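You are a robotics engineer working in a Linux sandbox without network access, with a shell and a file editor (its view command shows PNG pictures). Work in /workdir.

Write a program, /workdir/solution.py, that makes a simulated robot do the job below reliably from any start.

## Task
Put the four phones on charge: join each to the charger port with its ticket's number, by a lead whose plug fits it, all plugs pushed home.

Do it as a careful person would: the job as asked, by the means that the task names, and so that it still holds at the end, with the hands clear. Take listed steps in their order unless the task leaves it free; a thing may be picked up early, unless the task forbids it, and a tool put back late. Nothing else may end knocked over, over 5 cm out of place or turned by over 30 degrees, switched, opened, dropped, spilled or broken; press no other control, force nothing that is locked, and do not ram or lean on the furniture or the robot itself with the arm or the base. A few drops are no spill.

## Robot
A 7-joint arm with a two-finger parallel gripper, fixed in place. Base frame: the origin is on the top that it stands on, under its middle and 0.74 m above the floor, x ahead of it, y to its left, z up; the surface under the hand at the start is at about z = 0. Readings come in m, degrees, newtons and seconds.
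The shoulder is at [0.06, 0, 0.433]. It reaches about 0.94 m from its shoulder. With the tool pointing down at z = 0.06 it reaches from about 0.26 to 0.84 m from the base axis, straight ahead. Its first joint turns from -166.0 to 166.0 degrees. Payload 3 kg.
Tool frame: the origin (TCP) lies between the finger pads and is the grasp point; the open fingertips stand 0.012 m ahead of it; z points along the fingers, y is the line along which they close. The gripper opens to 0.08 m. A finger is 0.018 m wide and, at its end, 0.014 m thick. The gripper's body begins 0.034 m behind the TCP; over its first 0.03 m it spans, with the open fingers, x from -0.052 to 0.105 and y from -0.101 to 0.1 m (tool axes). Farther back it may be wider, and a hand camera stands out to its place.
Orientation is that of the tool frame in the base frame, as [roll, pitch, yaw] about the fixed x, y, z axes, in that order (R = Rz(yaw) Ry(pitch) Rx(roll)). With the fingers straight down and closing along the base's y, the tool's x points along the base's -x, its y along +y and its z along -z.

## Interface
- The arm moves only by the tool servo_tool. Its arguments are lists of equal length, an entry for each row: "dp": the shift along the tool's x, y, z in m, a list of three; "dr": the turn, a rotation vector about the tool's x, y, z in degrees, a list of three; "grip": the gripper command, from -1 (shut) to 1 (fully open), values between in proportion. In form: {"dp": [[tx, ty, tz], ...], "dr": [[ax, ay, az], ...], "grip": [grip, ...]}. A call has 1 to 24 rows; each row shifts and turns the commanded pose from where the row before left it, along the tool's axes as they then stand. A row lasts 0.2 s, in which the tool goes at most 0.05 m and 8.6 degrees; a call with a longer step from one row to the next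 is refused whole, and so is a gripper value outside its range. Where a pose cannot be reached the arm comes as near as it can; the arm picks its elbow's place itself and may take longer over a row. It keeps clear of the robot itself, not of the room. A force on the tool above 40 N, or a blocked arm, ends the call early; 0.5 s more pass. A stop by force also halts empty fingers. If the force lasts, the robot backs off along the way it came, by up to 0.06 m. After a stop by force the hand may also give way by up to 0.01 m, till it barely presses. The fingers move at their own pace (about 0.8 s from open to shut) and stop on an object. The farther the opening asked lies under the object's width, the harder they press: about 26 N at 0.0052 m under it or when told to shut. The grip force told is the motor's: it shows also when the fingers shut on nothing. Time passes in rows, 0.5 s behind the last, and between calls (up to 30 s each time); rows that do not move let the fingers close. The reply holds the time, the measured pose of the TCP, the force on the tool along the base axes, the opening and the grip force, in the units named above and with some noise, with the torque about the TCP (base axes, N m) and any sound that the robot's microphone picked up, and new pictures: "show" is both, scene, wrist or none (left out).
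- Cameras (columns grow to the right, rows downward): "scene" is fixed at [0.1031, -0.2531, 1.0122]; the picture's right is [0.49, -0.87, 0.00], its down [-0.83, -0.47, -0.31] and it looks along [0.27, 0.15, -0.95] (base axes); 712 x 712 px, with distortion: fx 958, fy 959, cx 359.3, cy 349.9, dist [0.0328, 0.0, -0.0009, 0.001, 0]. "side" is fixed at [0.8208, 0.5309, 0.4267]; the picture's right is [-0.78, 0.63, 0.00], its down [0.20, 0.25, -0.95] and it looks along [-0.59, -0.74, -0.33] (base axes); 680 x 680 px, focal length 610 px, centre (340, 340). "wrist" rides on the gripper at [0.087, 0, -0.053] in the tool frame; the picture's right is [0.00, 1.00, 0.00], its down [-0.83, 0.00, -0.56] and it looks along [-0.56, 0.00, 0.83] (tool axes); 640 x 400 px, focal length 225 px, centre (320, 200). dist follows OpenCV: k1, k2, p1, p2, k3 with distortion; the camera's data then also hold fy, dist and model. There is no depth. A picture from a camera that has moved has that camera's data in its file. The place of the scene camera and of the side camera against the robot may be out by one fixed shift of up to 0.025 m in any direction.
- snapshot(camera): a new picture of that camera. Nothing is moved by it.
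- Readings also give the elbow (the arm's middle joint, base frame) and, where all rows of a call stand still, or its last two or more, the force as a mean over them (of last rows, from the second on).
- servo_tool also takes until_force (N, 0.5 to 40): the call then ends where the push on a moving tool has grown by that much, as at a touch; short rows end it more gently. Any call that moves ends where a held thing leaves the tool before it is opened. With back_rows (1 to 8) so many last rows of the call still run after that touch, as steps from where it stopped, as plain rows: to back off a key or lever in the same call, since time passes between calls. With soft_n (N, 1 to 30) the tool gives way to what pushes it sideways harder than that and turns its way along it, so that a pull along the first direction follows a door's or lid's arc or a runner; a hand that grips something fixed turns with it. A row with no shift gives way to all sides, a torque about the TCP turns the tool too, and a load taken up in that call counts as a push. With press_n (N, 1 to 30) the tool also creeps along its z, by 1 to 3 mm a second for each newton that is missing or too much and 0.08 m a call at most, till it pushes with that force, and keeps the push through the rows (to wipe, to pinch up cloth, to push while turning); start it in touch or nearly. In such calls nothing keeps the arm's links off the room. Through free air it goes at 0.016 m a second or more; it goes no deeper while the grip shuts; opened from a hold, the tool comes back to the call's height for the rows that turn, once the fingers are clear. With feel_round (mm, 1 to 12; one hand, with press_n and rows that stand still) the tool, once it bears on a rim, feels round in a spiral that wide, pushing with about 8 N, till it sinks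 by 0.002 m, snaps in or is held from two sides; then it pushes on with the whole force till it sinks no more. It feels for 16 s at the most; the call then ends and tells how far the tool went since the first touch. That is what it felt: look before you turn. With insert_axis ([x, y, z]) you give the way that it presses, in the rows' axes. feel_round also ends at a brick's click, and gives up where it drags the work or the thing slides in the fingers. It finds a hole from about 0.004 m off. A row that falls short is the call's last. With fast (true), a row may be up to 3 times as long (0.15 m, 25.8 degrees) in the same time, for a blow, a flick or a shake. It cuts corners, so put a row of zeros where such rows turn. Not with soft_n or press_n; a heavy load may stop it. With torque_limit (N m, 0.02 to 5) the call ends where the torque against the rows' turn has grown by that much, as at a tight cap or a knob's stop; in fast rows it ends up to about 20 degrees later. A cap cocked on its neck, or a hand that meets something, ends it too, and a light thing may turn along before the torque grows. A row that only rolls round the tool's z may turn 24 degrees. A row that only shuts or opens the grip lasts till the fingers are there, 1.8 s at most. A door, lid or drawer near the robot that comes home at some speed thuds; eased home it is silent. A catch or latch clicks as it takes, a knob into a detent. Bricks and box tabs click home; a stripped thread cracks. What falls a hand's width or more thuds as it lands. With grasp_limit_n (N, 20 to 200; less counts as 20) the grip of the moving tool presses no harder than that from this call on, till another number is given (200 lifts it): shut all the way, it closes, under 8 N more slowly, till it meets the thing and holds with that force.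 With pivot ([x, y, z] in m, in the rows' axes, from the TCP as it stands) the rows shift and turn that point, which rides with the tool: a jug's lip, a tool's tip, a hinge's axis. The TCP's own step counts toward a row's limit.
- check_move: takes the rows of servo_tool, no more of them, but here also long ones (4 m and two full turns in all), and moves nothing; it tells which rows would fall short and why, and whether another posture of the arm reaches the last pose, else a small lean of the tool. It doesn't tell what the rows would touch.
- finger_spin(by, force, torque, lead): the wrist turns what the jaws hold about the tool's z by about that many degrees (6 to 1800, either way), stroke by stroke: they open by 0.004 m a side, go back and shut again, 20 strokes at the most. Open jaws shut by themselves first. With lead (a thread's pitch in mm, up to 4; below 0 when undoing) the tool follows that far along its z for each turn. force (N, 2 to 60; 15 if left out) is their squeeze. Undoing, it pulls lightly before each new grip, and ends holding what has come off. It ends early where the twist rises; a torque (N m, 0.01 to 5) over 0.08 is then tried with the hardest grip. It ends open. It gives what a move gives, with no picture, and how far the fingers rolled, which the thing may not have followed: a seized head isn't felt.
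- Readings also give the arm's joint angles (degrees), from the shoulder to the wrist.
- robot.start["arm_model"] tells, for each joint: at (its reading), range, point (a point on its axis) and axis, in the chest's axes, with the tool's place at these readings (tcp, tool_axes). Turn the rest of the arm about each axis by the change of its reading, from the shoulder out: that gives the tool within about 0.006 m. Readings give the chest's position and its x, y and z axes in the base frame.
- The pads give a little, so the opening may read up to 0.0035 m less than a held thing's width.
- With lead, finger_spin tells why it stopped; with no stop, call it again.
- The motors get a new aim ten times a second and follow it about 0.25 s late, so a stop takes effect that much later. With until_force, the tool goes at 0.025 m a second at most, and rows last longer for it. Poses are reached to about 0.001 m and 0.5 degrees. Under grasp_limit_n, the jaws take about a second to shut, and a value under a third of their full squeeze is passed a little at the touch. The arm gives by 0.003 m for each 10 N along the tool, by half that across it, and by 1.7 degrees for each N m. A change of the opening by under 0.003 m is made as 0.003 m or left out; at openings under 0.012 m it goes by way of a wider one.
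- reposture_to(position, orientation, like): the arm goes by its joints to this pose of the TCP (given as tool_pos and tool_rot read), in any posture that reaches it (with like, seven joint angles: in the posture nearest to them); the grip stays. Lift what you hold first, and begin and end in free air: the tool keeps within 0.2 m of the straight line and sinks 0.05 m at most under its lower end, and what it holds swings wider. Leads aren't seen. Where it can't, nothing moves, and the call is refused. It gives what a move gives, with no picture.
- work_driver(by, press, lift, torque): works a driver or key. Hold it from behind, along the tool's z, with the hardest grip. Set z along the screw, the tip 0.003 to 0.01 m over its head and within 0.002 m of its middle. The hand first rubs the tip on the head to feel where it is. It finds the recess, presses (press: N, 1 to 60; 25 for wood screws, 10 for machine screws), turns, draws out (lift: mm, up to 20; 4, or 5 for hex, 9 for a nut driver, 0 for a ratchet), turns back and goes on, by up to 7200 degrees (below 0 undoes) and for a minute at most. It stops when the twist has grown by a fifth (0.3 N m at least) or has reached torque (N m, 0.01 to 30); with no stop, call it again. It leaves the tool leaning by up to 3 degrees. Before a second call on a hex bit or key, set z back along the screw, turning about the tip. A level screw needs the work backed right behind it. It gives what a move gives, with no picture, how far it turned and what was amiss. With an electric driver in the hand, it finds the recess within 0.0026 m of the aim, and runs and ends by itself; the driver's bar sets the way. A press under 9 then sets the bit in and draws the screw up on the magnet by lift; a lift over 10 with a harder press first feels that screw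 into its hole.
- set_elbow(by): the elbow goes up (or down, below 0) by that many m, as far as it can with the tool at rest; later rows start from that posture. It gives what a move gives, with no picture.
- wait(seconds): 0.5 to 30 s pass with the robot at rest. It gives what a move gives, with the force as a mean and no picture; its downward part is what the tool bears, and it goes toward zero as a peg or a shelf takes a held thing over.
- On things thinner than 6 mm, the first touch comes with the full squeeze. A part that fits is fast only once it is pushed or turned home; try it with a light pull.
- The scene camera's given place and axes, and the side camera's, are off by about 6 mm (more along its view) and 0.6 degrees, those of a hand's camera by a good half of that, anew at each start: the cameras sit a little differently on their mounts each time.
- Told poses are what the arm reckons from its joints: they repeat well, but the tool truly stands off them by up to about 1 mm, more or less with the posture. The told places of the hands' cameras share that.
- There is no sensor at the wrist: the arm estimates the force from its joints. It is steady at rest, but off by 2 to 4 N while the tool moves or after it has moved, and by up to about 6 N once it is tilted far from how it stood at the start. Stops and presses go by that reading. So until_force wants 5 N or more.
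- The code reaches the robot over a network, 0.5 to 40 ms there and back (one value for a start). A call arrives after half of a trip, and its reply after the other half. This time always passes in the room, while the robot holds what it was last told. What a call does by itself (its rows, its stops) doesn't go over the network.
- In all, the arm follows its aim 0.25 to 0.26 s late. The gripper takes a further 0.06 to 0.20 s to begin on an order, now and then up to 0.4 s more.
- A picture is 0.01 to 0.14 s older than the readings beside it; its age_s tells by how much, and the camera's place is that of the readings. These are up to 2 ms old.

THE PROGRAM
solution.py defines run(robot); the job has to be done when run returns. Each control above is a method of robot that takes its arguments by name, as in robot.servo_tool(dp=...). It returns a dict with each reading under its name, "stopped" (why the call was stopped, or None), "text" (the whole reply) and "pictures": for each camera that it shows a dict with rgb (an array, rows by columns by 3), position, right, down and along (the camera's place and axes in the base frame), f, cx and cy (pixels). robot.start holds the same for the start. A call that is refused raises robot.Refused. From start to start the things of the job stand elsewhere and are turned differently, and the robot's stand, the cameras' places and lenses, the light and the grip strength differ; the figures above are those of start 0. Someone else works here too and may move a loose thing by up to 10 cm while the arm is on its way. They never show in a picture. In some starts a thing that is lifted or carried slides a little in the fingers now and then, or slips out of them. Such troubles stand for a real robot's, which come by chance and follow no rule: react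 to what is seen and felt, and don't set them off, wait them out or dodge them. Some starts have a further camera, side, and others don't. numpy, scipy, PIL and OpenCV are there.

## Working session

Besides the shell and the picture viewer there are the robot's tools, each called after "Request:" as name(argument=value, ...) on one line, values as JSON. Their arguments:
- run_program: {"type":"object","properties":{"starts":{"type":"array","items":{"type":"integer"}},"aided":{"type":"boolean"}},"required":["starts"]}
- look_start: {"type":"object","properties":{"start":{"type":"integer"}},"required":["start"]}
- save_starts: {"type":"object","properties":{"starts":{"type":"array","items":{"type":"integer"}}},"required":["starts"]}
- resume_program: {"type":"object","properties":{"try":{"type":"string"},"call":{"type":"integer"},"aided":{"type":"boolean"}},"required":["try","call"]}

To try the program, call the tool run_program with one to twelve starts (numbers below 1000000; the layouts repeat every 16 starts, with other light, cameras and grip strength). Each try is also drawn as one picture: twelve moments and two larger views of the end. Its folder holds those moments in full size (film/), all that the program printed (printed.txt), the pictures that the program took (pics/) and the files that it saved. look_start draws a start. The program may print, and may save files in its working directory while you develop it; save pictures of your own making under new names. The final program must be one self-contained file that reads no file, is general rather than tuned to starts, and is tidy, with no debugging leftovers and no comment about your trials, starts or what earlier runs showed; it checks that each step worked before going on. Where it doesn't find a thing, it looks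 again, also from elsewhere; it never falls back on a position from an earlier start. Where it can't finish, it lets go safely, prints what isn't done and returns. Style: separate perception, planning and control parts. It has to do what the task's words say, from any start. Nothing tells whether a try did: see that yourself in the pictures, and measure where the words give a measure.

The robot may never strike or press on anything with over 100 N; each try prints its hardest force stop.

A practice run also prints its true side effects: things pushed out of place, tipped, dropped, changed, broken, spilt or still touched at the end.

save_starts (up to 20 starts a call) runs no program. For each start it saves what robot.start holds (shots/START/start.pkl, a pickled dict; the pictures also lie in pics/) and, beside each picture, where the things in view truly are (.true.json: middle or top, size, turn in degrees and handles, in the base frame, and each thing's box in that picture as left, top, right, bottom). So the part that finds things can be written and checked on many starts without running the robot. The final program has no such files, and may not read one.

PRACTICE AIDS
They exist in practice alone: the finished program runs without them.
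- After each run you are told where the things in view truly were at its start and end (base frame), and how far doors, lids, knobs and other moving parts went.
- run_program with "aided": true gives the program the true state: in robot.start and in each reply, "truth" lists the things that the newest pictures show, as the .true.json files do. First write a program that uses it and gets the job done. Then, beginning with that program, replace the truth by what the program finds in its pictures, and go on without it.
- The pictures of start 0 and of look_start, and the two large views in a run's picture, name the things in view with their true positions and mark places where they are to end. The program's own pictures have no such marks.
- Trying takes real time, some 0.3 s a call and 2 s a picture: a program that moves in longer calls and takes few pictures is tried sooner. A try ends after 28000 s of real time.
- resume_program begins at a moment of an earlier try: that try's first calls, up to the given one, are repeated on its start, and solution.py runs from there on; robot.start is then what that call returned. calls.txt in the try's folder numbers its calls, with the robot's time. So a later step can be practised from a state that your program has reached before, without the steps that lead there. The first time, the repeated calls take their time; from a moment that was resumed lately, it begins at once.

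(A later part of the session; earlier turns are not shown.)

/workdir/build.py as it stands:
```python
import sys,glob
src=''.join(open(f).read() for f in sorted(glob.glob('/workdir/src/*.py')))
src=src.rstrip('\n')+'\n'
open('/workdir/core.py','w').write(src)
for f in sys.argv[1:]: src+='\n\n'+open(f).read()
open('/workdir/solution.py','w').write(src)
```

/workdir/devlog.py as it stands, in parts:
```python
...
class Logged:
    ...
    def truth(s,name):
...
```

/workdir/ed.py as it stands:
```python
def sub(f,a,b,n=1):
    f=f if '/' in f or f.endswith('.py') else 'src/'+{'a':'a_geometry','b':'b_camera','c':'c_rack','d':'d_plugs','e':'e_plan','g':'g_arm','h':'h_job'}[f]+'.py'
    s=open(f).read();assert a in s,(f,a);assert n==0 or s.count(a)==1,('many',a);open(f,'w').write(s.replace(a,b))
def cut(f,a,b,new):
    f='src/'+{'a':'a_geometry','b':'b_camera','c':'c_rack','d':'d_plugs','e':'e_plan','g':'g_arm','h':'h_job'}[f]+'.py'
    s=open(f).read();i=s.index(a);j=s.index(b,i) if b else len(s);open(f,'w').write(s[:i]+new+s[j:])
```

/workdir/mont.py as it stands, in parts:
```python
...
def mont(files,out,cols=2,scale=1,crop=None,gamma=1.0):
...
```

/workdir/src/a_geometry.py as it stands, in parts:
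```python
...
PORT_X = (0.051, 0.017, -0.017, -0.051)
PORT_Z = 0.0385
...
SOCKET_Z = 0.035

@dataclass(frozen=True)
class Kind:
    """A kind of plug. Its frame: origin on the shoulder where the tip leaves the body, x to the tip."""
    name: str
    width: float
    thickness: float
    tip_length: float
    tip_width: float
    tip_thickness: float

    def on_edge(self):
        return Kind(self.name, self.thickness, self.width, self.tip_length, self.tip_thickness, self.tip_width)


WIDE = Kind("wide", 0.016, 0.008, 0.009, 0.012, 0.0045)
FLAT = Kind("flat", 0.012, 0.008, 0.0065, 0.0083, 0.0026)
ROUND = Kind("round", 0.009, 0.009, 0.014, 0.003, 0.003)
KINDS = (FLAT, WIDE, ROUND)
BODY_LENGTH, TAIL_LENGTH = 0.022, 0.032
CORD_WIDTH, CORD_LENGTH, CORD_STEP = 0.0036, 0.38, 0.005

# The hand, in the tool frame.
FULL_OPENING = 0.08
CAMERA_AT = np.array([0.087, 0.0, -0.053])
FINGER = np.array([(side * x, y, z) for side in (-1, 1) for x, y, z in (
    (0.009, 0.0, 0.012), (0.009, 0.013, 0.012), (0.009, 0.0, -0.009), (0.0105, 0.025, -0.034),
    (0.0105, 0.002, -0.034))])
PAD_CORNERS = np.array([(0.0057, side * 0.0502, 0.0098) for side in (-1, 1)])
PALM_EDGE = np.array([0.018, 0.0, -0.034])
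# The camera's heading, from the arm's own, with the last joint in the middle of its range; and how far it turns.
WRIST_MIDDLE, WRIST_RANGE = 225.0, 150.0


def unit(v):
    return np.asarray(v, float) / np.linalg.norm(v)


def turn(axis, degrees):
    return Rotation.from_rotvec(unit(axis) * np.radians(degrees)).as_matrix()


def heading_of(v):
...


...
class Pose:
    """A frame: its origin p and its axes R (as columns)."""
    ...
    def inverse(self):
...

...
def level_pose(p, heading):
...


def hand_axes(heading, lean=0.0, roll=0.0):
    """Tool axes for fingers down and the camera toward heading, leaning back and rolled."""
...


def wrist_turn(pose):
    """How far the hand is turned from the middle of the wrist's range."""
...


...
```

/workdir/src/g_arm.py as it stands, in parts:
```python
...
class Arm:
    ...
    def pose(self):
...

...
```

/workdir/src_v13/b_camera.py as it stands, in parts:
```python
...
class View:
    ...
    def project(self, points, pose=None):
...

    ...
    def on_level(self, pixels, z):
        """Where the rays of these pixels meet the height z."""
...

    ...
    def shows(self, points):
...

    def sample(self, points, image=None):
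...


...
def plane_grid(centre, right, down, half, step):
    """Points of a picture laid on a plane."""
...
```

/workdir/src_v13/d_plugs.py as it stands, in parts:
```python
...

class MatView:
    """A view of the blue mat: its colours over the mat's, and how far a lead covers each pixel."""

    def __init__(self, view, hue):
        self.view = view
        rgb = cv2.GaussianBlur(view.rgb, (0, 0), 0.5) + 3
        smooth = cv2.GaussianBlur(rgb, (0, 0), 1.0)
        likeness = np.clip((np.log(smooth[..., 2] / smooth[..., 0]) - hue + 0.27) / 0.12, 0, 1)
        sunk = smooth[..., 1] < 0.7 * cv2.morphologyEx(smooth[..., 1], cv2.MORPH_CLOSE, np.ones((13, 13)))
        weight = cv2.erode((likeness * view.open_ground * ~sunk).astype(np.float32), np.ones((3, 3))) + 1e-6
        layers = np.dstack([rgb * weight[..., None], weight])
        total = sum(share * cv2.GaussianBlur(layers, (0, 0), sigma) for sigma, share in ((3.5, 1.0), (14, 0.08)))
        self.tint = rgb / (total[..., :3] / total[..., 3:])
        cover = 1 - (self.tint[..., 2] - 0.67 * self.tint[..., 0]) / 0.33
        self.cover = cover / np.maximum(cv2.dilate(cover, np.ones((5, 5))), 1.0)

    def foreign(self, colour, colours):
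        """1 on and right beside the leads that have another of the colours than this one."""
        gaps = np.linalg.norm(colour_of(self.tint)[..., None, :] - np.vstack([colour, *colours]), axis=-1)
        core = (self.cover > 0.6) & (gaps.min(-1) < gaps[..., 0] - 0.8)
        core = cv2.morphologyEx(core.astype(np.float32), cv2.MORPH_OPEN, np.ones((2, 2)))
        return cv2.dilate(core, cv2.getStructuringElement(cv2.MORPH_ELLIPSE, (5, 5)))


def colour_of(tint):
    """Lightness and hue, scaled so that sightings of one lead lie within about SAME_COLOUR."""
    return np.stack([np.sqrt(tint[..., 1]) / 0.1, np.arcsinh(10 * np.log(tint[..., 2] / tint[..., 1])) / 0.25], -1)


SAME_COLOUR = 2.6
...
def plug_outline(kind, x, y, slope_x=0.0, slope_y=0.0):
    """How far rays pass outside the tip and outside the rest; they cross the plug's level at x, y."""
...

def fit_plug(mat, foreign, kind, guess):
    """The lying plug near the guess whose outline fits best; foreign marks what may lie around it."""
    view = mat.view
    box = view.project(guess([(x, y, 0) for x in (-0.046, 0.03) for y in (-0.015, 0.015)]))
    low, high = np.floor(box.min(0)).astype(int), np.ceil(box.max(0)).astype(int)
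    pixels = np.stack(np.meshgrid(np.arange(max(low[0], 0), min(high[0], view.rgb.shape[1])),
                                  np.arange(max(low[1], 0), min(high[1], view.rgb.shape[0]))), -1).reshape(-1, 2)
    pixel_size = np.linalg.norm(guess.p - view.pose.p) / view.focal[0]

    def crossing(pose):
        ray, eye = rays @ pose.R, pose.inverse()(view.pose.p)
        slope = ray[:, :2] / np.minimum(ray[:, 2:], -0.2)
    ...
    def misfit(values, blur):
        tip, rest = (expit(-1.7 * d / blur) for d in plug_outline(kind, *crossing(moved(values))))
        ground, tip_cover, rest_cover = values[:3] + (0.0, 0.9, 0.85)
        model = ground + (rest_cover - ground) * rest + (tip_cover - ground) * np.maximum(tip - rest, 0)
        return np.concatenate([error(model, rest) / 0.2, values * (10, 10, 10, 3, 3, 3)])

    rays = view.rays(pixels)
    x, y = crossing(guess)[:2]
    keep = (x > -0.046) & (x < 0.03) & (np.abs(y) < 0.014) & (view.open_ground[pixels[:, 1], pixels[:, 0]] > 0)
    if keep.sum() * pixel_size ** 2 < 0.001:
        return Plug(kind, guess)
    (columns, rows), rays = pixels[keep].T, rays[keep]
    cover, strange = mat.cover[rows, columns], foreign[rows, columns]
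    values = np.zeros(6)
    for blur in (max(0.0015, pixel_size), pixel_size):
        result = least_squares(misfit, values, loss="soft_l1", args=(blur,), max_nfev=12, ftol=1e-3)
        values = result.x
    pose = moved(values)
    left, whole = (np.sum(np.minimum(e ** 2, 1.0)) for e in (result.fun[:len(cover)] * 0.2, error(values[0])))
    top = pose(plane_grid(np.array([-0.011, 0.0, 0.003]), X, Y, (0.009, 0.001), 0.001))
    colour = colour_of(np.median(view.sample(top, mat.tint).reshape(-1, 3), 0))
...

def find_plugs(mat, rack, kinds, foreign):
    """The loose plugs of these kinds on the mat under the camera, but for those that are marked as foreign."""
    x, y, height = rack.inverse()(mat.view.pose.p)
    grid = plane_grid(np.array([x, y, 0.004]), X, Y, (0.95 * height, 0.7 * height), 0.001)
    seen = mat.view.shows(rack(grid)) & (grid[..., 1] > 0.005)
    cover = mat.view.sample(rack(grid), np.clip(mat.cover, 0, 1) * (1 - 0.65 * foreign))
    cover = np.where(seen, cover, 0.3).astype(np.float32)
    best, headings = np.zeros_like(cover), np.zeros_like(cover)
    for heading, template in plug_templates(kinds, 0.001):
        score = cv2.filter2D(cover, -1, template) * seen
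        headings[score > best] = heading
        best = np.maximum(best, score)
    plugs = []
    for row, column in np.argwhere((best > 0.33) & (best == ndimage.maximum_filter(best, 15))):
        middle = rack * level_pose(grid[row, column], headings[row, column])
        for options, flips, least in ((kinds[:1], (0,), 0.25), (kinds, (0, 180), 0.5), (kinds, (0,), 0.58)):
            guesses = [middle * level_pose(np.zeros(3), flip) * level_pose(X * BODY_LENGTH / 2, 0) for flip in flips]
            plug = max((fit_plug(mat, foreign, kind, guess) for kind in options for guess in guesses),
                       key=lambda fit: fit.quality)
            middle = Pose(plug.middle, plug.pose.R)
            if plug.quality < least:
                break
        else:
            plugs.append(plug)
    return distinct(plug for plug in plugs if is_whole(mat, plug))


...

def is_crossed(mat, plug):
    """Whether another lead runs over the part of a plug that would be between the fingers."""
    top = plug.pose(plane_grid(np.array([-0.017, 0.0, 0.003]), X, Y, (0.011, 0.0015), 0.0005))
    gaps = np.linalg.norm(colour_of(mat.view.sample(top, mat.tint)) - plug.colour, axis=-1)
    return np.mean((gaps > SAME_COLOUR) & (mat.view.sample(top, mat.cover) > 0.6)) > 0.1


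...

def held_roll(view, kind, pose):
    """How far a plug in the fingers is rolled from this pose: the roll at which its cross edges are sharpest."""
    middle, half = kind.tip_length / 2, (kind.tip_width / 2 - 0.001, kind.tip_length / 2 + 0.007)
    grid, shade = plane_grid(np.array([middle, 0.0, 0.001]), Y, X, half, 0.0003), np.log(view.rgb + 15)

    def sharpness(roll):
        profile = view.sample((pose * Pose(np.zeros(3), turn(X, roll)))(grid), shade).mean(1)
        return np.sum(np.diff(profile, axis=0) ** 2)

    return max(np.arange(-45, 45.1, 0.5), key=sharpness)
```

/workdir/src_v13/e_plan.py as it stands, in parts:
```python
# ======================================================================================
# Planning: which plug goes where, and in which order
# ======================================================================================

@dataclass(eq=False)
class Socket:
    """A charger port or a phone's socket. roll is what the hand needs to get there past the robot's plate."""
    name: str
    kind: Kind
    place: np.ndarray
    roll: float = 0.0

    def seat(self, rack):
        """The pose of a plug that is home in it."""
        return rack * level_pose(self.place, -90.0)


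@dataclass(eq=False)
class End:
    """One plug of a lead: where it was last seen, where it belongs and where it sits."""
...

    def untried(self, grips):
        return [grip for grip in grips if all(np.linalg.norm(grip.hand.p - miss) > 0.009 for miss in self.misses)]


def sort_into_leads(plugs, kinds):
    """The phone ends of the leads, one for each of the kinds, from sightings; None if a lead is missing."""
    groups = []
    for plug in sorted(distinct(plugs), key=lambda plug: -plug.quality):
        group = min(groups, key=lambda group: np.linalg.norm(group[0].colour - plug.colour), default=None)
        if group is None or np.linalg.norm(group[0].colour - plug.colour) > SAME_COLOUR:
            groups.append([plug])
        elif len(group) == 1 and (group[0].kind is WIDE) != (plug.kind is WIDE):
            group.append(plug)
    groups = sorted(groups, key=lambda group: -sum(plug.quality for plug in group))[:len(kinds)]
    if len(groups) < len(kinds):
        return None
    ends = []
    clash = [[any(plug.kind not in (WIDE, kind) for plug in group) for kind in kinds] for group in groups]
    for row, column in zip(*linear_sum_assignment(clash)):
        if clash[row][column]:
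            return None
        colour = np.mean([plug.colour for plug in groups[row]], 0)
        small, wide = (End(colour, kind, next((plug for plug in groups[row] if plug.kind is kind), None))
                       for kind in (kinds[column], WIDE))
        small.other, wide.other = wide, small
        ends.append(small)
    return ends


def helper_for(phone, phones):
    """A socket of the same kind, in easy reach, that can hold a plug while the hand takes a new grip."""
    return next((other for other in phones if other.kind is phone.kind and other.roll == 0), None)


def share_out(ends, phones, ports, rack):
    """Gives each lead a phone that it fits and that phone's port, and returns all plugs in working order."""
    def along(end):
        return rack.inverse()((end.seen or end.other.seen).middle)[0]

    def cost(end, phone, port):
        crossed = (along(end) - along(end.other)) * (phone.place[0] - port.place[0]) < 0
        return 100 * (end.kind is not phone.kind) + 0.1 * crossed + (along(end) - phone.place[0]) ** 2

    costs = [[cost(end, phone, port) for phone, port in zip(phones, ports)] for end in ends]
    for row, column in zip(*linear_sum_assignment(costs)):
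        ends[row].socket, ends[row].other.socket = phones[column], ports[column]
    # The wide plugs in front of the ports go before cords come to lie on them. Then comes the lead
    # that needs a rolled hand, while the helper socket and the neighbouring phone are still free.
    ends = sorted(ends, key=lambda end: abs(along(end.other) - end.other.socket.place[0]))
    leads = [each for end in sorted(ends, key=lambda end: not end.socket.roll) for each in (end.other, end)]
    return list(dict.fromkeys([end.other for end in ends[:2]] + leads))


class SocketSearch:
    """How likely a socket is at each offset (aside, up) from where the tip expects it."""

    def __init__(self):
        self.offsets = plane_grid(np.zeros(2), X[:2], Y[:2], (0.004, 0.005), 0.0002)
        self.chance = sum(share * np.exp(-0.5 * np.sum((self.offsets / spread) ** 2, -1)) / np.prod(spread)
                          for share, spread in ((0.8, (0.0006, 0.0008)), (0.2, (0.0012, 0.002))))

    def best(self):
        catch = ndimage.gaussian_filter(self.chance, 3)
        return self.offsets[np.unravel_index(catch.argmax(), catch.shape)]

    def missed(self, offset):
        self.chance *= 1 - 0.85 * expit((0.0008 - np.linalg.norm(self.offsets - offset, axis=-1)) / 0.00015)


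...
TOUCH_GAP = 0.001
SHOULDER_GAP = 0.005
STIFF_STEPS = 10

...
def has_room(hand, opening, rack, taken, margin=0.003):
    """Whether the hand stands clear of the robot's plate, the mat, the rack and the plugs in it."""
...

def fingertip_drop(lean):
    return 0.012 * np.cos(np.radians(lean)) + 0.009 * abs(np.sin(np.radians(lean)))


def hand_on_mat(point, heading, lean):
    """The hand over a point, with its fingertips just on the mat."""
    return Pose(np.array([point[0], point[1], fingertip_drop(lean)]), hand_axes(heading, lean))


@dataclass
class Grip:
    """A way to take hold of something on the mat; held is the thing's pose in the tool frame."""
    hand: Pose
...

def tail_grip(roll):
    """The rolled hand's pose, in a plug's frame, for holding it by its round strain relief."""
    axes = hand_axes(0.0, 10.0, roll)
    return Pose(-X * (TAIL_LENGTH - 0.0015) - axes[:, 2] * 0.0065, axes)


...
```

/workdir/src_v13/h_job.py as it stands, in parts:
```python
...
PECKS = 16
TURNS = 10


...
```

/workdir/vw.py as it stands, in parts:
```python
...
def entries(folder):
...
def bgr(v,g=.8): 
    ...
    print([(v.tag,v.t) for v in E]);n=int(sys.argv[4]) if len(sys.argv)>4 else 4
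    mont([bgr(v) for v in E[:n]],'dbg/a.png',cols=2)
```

```bash
cd /workdir; python3 - <<'E'
from ed import *
# ---- perception
cut('d','class MatView:','def colour_of','''class MatView:
    """A view of the blue mat: its colours over the mat's, and how far a lead covers each pixel.

    Given the colour of one lead among the colours of all, foreign marks the other leads and their rims.
    """

    def __init__(self, view, hue, colour=None, colours=()):
        self.view = view
        rgb = cv2.GaussianBlur(view.rgb, (0, 0), 0.5) + 3
        smooth = cv2.GaussianBlur(rgb, (0, 0), 1.0)
        likeness = np.clip((np.log(smooth[..., 2] / smooth[..., 0]) - hue + 0.27) / 0.12, 0, 1)
        sunk = smooth[..., 1] < 0.7 * cv2.morphologyEx(smooth[..., 1], cv2.MORPH_CLOSE, np.ones((13, 13)))
        weight = cv2.erode((likeness * view.open_ground * ~sunk).astype(np.float32), np.ones((3, 3))) + 1e-6
        layers = np.dstack([rgb * weight[..., None], weight])
        total = sum(share * cv2.GaussianBlur(layers, (0, 0), sigma) for sigma, share in ((3.5, 1.0), (14, 0.08)))
        self.tint = rgb / (total[..., :3] / total[..., 3:])
        cover = 1 - (self.tint[..., 2] - 0.67 * self.tint[..., 0]) / 0.33
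        self.cover = cover / np.maximum(cv2.dilate(cover, np.ones((5, 5))), 1.0)
        self.foreign = np.zeros_like(cover)
        if colour is not None:
            gaps = np.linalg.norm(colour_of(self.tint)[..., None, :] - np.vstack([colour, *colours]), axis=-1)
            core = (self.cover > 0.6) & (gaps.min(-1) < gaps[..., 0] - 0.8)
            core = cv2.morphologyEx(core.astype(np.float32), cv2.MORPH_OPEN, np.ones((2, 2)))
            self.foreign = cv2.dilate(core, cv2.getStructuringElement(cv2.MORPH_ELLIPSE, (5, 5)))


''')
sub('d','''def fit_plug(mat, foreign, kind, guess):
    """The lying plug near the guess whose outline fits best; foreign marks what may lie around it."""''','''def fit_plug(mat, kind, guess, front=0.03):
    """The level plug near the guess whose outline fits best, judged no farther ahead than front."""''')
sub('d','keep = (x > -0.046) & (x < 0.03) &','keep = (x > -0.046) & (x < front) &')
sub('d','if keep.sum() * pixel_size ** 2 < 0.001:','if keep.sum() * pixel_size ** 2 < 0.014 * (front + 0.042):')
sub('d','mat.cover[rows, columns], foreign[rows, columns]','mat.cover[rows, columns], mat.foreign[rows, columns]')
sub('d','def find_plugs(mat, rack, kinds, foreign):','def find_plugs(mat, rack, kinds):')
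sub('d','(1 - 0.65 * foreign))','(1 - 0.65 * mat.foreign))')
sub('d','''            plug = max((fit_plug(mat, foreign, kind, guess) for kind in options for guess in guesses),
                       key=lambda fit: fit.quality)''','''            plug = max((fit_plug(mat, kind, guess) for kind in options for guess in guesses),
                       key=lambda fit: fit.quality - 0.03 * (fit.kind not in KINDS))''')
cut('d','def is_crossed','def held_roll','''def is_home(mat, kind, seat):
    """Whether the rear of a plug, seen against the mat, is where it is when the plug is home at seat."""
    plug = fit_plug(mat, kind, seat, front=-0.012)
    return plug.quality > 0.6 and np.linalg.norm(plug.pose.p - seat.p) < 0.002


def cord_stub(pose):
    """The first points of the cord behind a plug, if it ran straight."""
    return pose(-(TAIL_LENGTH + CORD_STEP * np.arange(-1, 7))[:, None] * X) * (1, 1, 0) + Z * 0.002


def trace_cord(mat, start, colour):
    """Points on the mat along a cord of this colour: those of start, and on as far as it can be followed."""
    view, points, doubt = mat.view, list(start), 0
    bends = np.radians(np.arange(-24, 25, 3))[:, None] + np.radians([-14, -7, 0, 7, 14])[:, None, None] * np.arange(4)
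    while len(points) * CORD_STEP < CORD_LENGTH - 0.02 and doubt < 5:
        angles = np.radians(heading_of(points[-1] - points[-2])) + bends.reshape(-1, 4)
        ahead = np.stack([np.cos(angles), np.sin(angles), 0 * angles], -1)
        arcs = points[-1] + np.cumsum(ahead * CORD_STEP, 1)
        middle, left, right = (np.clip(view.sample(arcs + np.cross(Z, ahead) * side, mat.cover), 0, 1)
                               for side in (0.0, 0.0042, -0.0042))
        alike = np.exp(-np.sum((colour_of(view.sample(arcs, mat.tint)) - colour) ** 2, -1) / SAME_COLOUR ** 2)
        ridge = (middle - (left + right) / 3) * (0.05 + 0.95 * alike) * view.shows(arcs)
        best = np.argmax(ridge @ (1.5, 1.0, 0.8, 0.6) - 0.5 * np.abs(bends.reshape(-1, 4)).mean(1))
        doubt = doubt + 1 if ridge[best, 0] < 0.18 else 0
        points.append(arcs[best, 0])
    return np.array(points[:len(points) - doubt])


''')
cut('d','def held_roll',None,'''def held_roll(views, kind, held):
    """How far a plug in the fingers is rolled from held: the roll at which its cross edges are sharpest.

    The views show it before different backgrounds, and only edges that are in all of them count.
    """
    middle, half = kind.tip_length / 2, (kind.tip_width / 2 - 0.001, kind.tip_length / 2 + 0.007)
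    grid = plane_grid(np.array([middle, 0.0, 0.001]), Y, X, half, 0.0003)

    def sharpness(roll):
        points = (held * Pose(np.zeros(3), turn(X, roll)))(grid)
        edges = [np.diff(np.log(view.sample(view.tool(points)) + 15).mean(1), axis=0) for view in views]
        return np.sum(np.min(np.abs(edges), 0) ** 2)

    return max(np.arange(-45, 45.1, 0.5), key=sharpness)


''')
E
cat > t23.py <<'E'
from vw import *
import glob,os
names={'orange':None}
for f in sorted(glob.glob('runs/013*')):
    f=os.path.basename(f);E=entries(f)[-3:];line=f+' '
    rack=Pose(*E[-1].st['rack']);hue=E[-1].st['hue']
    socks=[(-.197,FLAT,0),(-.118,ROUND,0)]+[(x,WIDE,1) for x in PORT_X[::-1]]+[(.118,ROUND,2),(.197,FLAT,2)]
    mats=[MatView(v,hue) for v in E]
    for x,k,i in socks:
        seat=rack*level_pose((x,0,PORT_Z if k is WIDE else SOCKET_Z),-90)
        p=fit_plug(mats[i],k,seat,-.012);e=(seat.inverse()*p.pose).p*1000
        t=min((t for n,t in E[i].truth.items() if 'plug' in n),key=lambda t:np.linalg.norm(t['centre']-seat(-X*.011)))
        ok=np.linalg.norm(t['centre']-seat(-X*.011))<.008
        line+='%s%.2f(%.1f,%.1f) '%('+' if ok else '-',p.quality,e[0],e[1])
    print(line,np.round(rack.inverse()(E[0].pose.p),2))
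E
python3 build.py >/dev/null; OMP_NUM_THREADS=1 python3 t23.py
```

```text
013_start48 +0.97(0.9,-0.1) +0.47(0.2,0.7) +0.90(-0.0,0.4) +0.98(-0.1,1.4) +0.98(0.4,1.1) -0.02(0.0,0.0) -0.00(0.0,0.0) -0.00(0.0,0.0)  [-0.13  0.03  0.2 ]
013_start50 +0.97(1.4,0.3) +0.82(0.4,1.2) +0.96(0.3,0.1) +0.90(-0.8,1.2) +0.97(0.4,0.9) +0.97(0.8,1.0) +0.97(-0.2,1.5) +0.93(-0.8,2.2)  [-0.13  0.03  0.2 ]
013_start51 -0.04(-0.2,-0.4) -0.05(-0.2,0.7) -0.00(0.1,-0.2) -0.00(-0.9,-0.8) -0.04(-11.1,-1.9) +0.96(0.6,-0.1) +0.98(1.2,0.1) +0.97(0.9,-0.2)  [-0.13  0.03  0.21]
013_start53 +0.96(1.4,-0.1) +0.90(1.0,0.7) +0.96(0.4,-0.5) +0.92(-0.5,0.6) +0.98(0.6,0.5) -0.00(0.0,-0.0) -0.01(-0.0,0.2) +0.97(1.5,0.6)  [-0.13  0.03  0.2 ]
013_start54 +0.96(0.5,-1.7) +0.85(1.2,0.3) +0.97(0.5,-0.1) +0.95(-0.8,-0.5) +0.96(0.3,-0.1) -0.00(0.0,0.1) +0.56(-10.4,3.9) -0.03(-0.1,-0.1)  [-0.14  0.03  0.2 ]
013_start56 +0.97(1.4,-0.2) +0.42(1.0,1.0) +0.92(0.6,0.3) +0.96(0.0,0.6) +0.98(0.9,1.5) -0.01(-0.0,-0.0) -0.00(0.0,0.0) +0.00(0.0,0.0)  [-0.13  0.03  0.2 ]
013_start57 +0.97(0.8,-0.8) +0.90(0.2,-0.0) +0.96(0.5,-0.7) +0.94(-1.5,-0.2) -0.01(0.4,0.1) +0.97(1.0,-0.1) +0.97(1.9,0.3) +0.96(0.7,-0.1)  [-0.13  0.03  0.2 ]
013_start61 -0.03(-0.1,-0.1) +0.93(2.6,0.5) +0.98(1.0,0.2) +0.97(0.0,-0.3) +0.97(0.5,-0.6) +0.96(1.1,0.5) +0.98(1.1,-0.2) +0.95(0.5,-0.4)  [-0.13  0.03  0.2 ]
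```

```bash
cd /workdir; cat > t24.py <<'E'
from vw import *
ims=[]
for f,x,k,i in (('013_start48',-.118,ROUND,0),('013_start56',-.118,ROUND,0),('013_start54',.118,ROUND,2),('013_start61',-.118,ROUND,0),('013_start56',.197,FLAT,2),('013_start50',-.118,ROUND,0)):
    E=entries(f)[-3:];rack=Pose(*E[-1].st['rack']);m=MatView(E[i],E[-1].st['hue']);v=E[i]
    seat=rack*level_pose((x,0,SOCKET_Z),-90);p=fit_plug(m,k,seat,-.012)
    g=plane_grid(np.array([-.02,0,0]),-Y,-X,(.03,.036),.0003)
    a=np.clip(255*(v.sample(seat(g))[...,::-1]/255)**.7,0,255).astype(np.uint8)
    c=np.repeat((np.clip(v.sample(seat(g),m.cover)*.8+.15,0,1)*255).astype(np.uint8)[...,None],3,2)
    q=p.pose.inverse()(seat(g));d=np.minimum(*plug_outline(k,q[...,0],q[...,1]));c[np.abs(d)<.00016]=(0,0,255)
    ims.append(np.vstack([a,c]))
mont(ims,'dbg/a.png',cols=6)
E
OMP_NUM_THREADS=1 python3 t24.py
```

```text
(no output)
```

View /workdir/dbg/a.png

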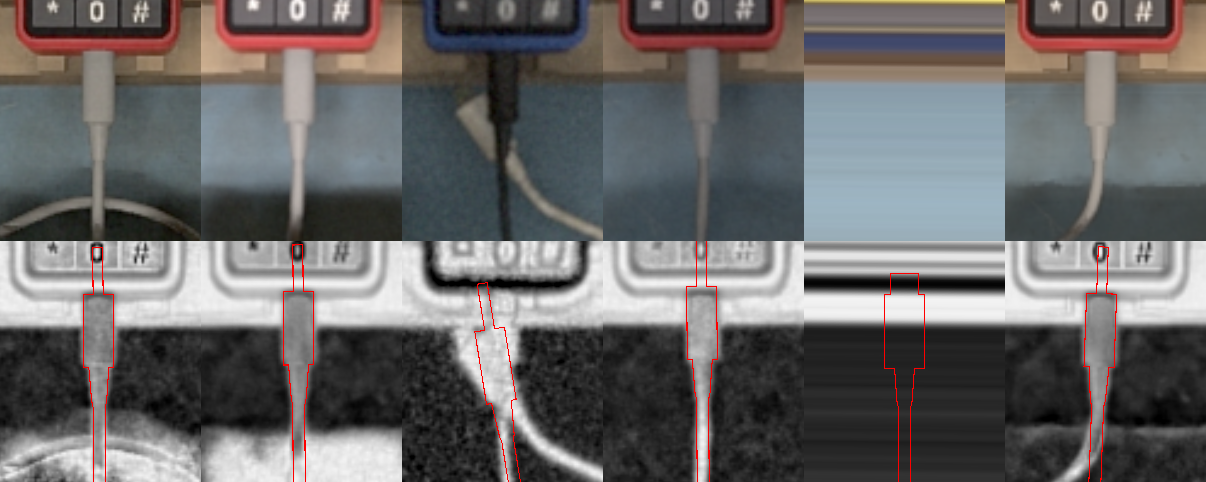

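```bash
cd /workdir; cat > cv.py <<'E'
from vw import *
ims=[]
for a in sys.argv[1:]:
    f,ts=a.split(':');E=entries(f)
    for t in map(float,ts.split(',')):
        v=min(E,key=lambda v:abs(v.t-t));m=MatView(v,E[-1].st['hue'])
        c=np.repeat((np.clip(m.cover*.8+.15,0,1)*255).astype(np.uint8)[...,None],3,2);c[m.cover>.6,0]=0
        ims.append(np.vstack([bgr(v)[40:330,130:510],c[40:330,130:510]]))
mont(ims,'dbg/a.png',cols=4)
E
grep -A12 ">> advance \[End(round,\[11" runs/013_start48/log.txt | grep "find t" | cut -c1-30 | tr '\n' ' '; OMP_NUM_THREADS=1 python3 cv.py 013_start48:130,290.5,320,341,390 013_start56:299 013_start50:193 013_start61:192
```

```text
268 find t 291.2 [0.4568, -0.0 283 find t 317.2 [0.5, 0.0004, 284 find t 318.3 [0.5076, 0.00 287 find t 320.9 [0.4004, -0.0 304 find t 340.7 [0.4639, -0.1 318 find t 359.0 [0.5258, -0.2 
```

View /workdir/dbg/a.png

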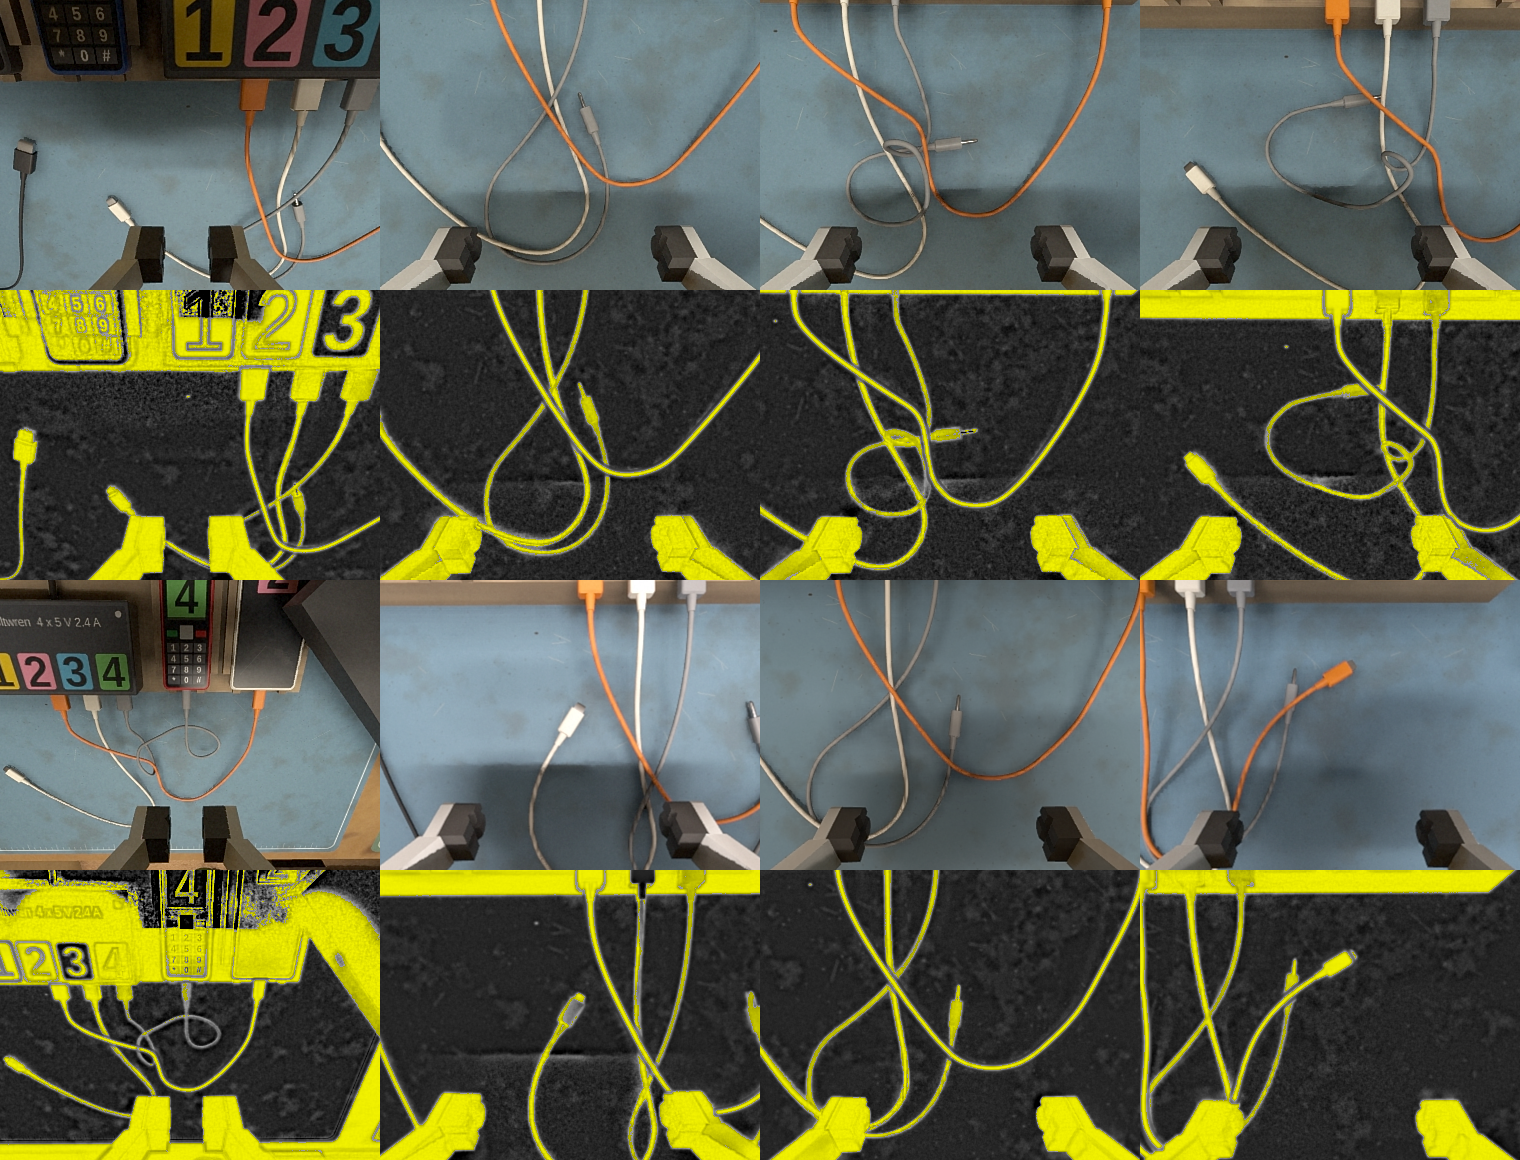

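```bash
cd /workdir; python3 - <<'E'
from ed import *
sub('d','''        self.cover = cover / np.maximum(cv2.dilate(cover, np.ones((5, 5))), 1.0)
''','''        glare = np.minimum((rgb[..., 0] - 200) / 40, 1.0)
        self.cover = np.maximum(cover / np.maximum(cv2.dilate(cover, np.ones((5, 5))), 1.0), glare)
''')
sub('d','''def fit_plug(mat, kind, guess, front=0.03):
    """The level plug near the guess whose outline fits best, judged no farther ahead than front."""''','''def fit_plug(mat, kind, guess, rear=-0.046, front=0.03):
    """The level plug near the guess whose outline fits best between rear and front."""''')
sub('d','for x in (-0.046, 0.03) for y','for x in (rear, front) for y')
sub('d','keep = (x > -0.046) & (x < front) &','keep = (x > rear) & (x < front) &')
sub('d','< 0.014 * (front + 0.042):','< 0.013 * (front - rear):')
sub('d','''    plug = fit_plug(mat, kind, seat, front=-0.012)
    return plug.quality > 0.6 and np.linalg.norm(plug.pose.p - seat.p) < 0.002''','''    plug = fit_plug(mat, kind, seat, -TAIL_LENGTH - 0.002, -0.012)
    ahead, aside, _ = seat.inverse()(plug.pose(-X * BODY_LENGTH)) + X * BODY_LENGTH
    return plug.quality > 0.6 and -0.0022 < ahead < 0.004 and abs(aside) < 0.003''')

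cut('e','@dataclass(eq=False)\nclass Socket:','    def seat','''@dataclass(eq=False)
class Socket:
    """A charger port or a phone's socket.

    roll is what the hand needs to get there past the robot's plate. A plug can be gripped that way
    only while a helper socket holds it; needs lists the sockets that have to be empty for all this.
    """
    name: str
    kind: Kind
    place: np.ndarray
    roll: float = 0.0
    helper: "Socket" = None
    needs: tuple = ()

''')
cut('e','    def untried','def sort_into_leads','''    def untried(self, grips):
        return [grip for grip in grips if all(np.linalg.norm(grip.hand.p - miss) > 0.007 for miss in self.misses)]

    def place(self, rack):
        """Where it is, in the rack frame, as far as that is known."""
        if self.sits_in or not self.seen:
            return (self.sits_in or self.socket).place
        return rack.inverse()(self.seen.middle)


''')
cut('e','def helper_for','def share_out','''def plan_help(phone, phones):
    """Picks the helper for a phone that needs a rolled hand: a socket of the same kind, in easy reach."""
    phone.helper = next((other for other in phones if other.kind is phone.kind and not other.roll), None)
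    phone.needs = tuple(other for other in phones if other is phone.helper
                        or 0 < abs(other.place[0] - phone.place[0]) < 0.1)


''')
cut('e','class SocketSearch','    """How likely','''def next_end(ends):
    """The plug to work on: the first that is not home and not in another's way; stubborn ones wait."""
    todo = [end for end in ends if end.sits_in is not end.socket and end.turns < TURNS]
    needed = [socket for end in todo for socket in end.socket.needs]
    return min((end for end in todo if end.socket not in needed), key=lambda end: end.turns // 4, default=None)


class SocketSearch:
''')
sub('e','''# Planning: which plug goes where, and in which order
# ======================================================================================
''','''# Planning: which plug goes where, and in which order
# ======================================================================================

TURNS = 12

''')
sub('h','TURNS = 10\n','')
cut('e','@dataclass\nclass Grip:','def tail_grip','''@dataclass
class Grip:
    """A way to take hold of something on the mat.

    held is a plug's pose in the tool frame; width is what the fingers read when they hold it well
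    enough to plug it in (0 for a grip that can only move it); along counts the points of a cord.
    """
    hand: Pose
    opening: float
    lean: float
    cost: float
    held: Pose = None
    width: float = 0.0
    along: int = 0


def clutter(mat, hand, opening, own, width):
    """The area, in square centimetres, of other cords and plugs that the fingers would land on or enclose.

    What is to be gripped runs along the x of own and is that wide. Cords may hang above the mat.
    """
    view, areas = mat.view, []
    for height in (0.003, 0.018):
        middle = hand.p + hand.R[:, 2] * (height - hand.p[2]) / hand.R[2, 2]
        points = plane_grid(middle, np.cross(Z, hand.R[:, 1]), hand.R[:, 1], (0.011, opening / 2 + 0.015), 0.001)
        is_own = np.abs(own.inverse()(view.on_level(view.project(points), 0.003))[..., 1]) < width / 2 + 0.002
        blocked = (view.sample(points, mat.cover) > 0.6) & (~is_own | (view.sample(points, mat.foreign) > 0.5))
        areas.append(np.where(view.shows(points), blocked, 0.1).sum() / 100)
    return max(areas)


def plug_grips(mat, plug, rack, taken, most_clutter):
    """Grips on a lying plug, the best first: on its body or strain relief to plug it in, elsewhere to move it."""
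    kind, grips = plug.kind, []
    places = ((-0.0145, kind.width, 0.0), (-0.0325, 0.0052, 2.5), (-0.004, 0.0, 6.0), (-0.023, 0.0, 6.0),
              (0.008, 0.0, 6.5))
    for (ahead, width, cost), skew, lean, flip in itertools.product(
            places, (0, -14, 14, -28, 28, -42, 42), (8, 20, 32), (0, 180)):
        heading = heading_of(plug.pose.R[:, 0]) + skew
        lying = level_pose(plug.pose(X * ahead), heading) * level_pose(-X * ahead, 0.0)
        hand = hand_on_mat(plug.pose(X * ahead), heading + flip, lean)
        span = 0.006 if ahead < -0.03 else kind.width
        opening = span + 0.007 + BODY_LENGTH * abs(np.sin(np.radians(skew)))
        if flip or abs(skew) > (28 if width == kind.width else 14):
            width, cost = 0.0, max(cost, 6.0) + flip / 120
        area = clutter(mat, hand, opening, plug.pose, span)
        if area < most_clutter and abs(wrist_turn(hand)) < WRIST_RANGE and has_room(hand, opening, rack, taken):
            cost += lean / 20 + abs(skew) / 14 + 8 * area
            grips.append(Grip(hand, opening, lean, cost, hand.inverse() * lying, width))
    return sorted(grips, key=lambda grip: grip.cost)


def cord_grips(mat, cord, stretch, rack, taken, most_clutter):
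    """Pinches of a stretch of a traced cord; the best, near its first point, first."""
    grips = []
    for along in range(max(stretch[0], 2), min(stretch[1], len(cord) - 2), 2):
        run = level_pose(cord[along], heading_of(cord[along - 2] - cord[along + 2]))
        for skew, flip, lean in itertools.product((0, -22, 22, -42, 42), (0, 180), (6, 25, -12)):
            hand = hand_on_mat(run.p, heading_of(run.R[:, 0]) + skew + flip, lean)
            opening = 0.014 + 0.02 * abs(np.tan(np.radians(skew)))
            area = clutter(mat, hand, opening, run, 0.0055)
            if area < most_clutter and abs(wrist_turn(hand)) < WRIST_RANGE and has_room(hand, opening, rack, taken):
                cost = along / 10 + abs(skew) / 22 + abs(lean - 6) / 20 + flip / 180 + 8 * area
                grips.append(Grip(hand, opening, lean, cost, along=along))
    return sorted(grips, key=lambda grip: grip.cost)


''')
cut('e','def fingertip_drop','@dataclass\nclass Grip','''def hand_on_mat(point, heading, lean):
    """The hand with its fingertips just on the mat, on both sides of a point at the height of a plug's axis."""
    axes, tilt = hand_axes(heading, lean), np.radians(lean)
    drop = 0.012 * np.cos(tilt) + 0.009 * abs(np.sin(tilt))
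    return Pose(np.array([point[0], point[1], 0.004]) - axes[:, 2] * (drop - 0.004) / np.cos(tilt), axes)


''')
sub('e','SHOULDER_GAP = 0.005\n','')
E
python3 - <<'E'
import numpy as np
for lean in (8,20,32):
    t=np.radians(lean);drop=.012*np.cos(t)+.009*np.sin(t)
    back=.012*np.sin(t)+.009*np.cos(t)+.005
    print(lean,'old contact centre',-back+(drop-.004)*np.tan(t),'front corner ahead of contact',back-.005-(drop-.004)*np.tan(t))
E
```

```text
8 old contact centre -0.014298540423490267 front corner ahead of contact 0.009298540423490266
20 old contact centre -0.013792748158927951 front corner ahead of contact 0.00879274815892795
32 old contact centre -0.012151737508194108 front corner ahead of contact 0.007151737508194107
```

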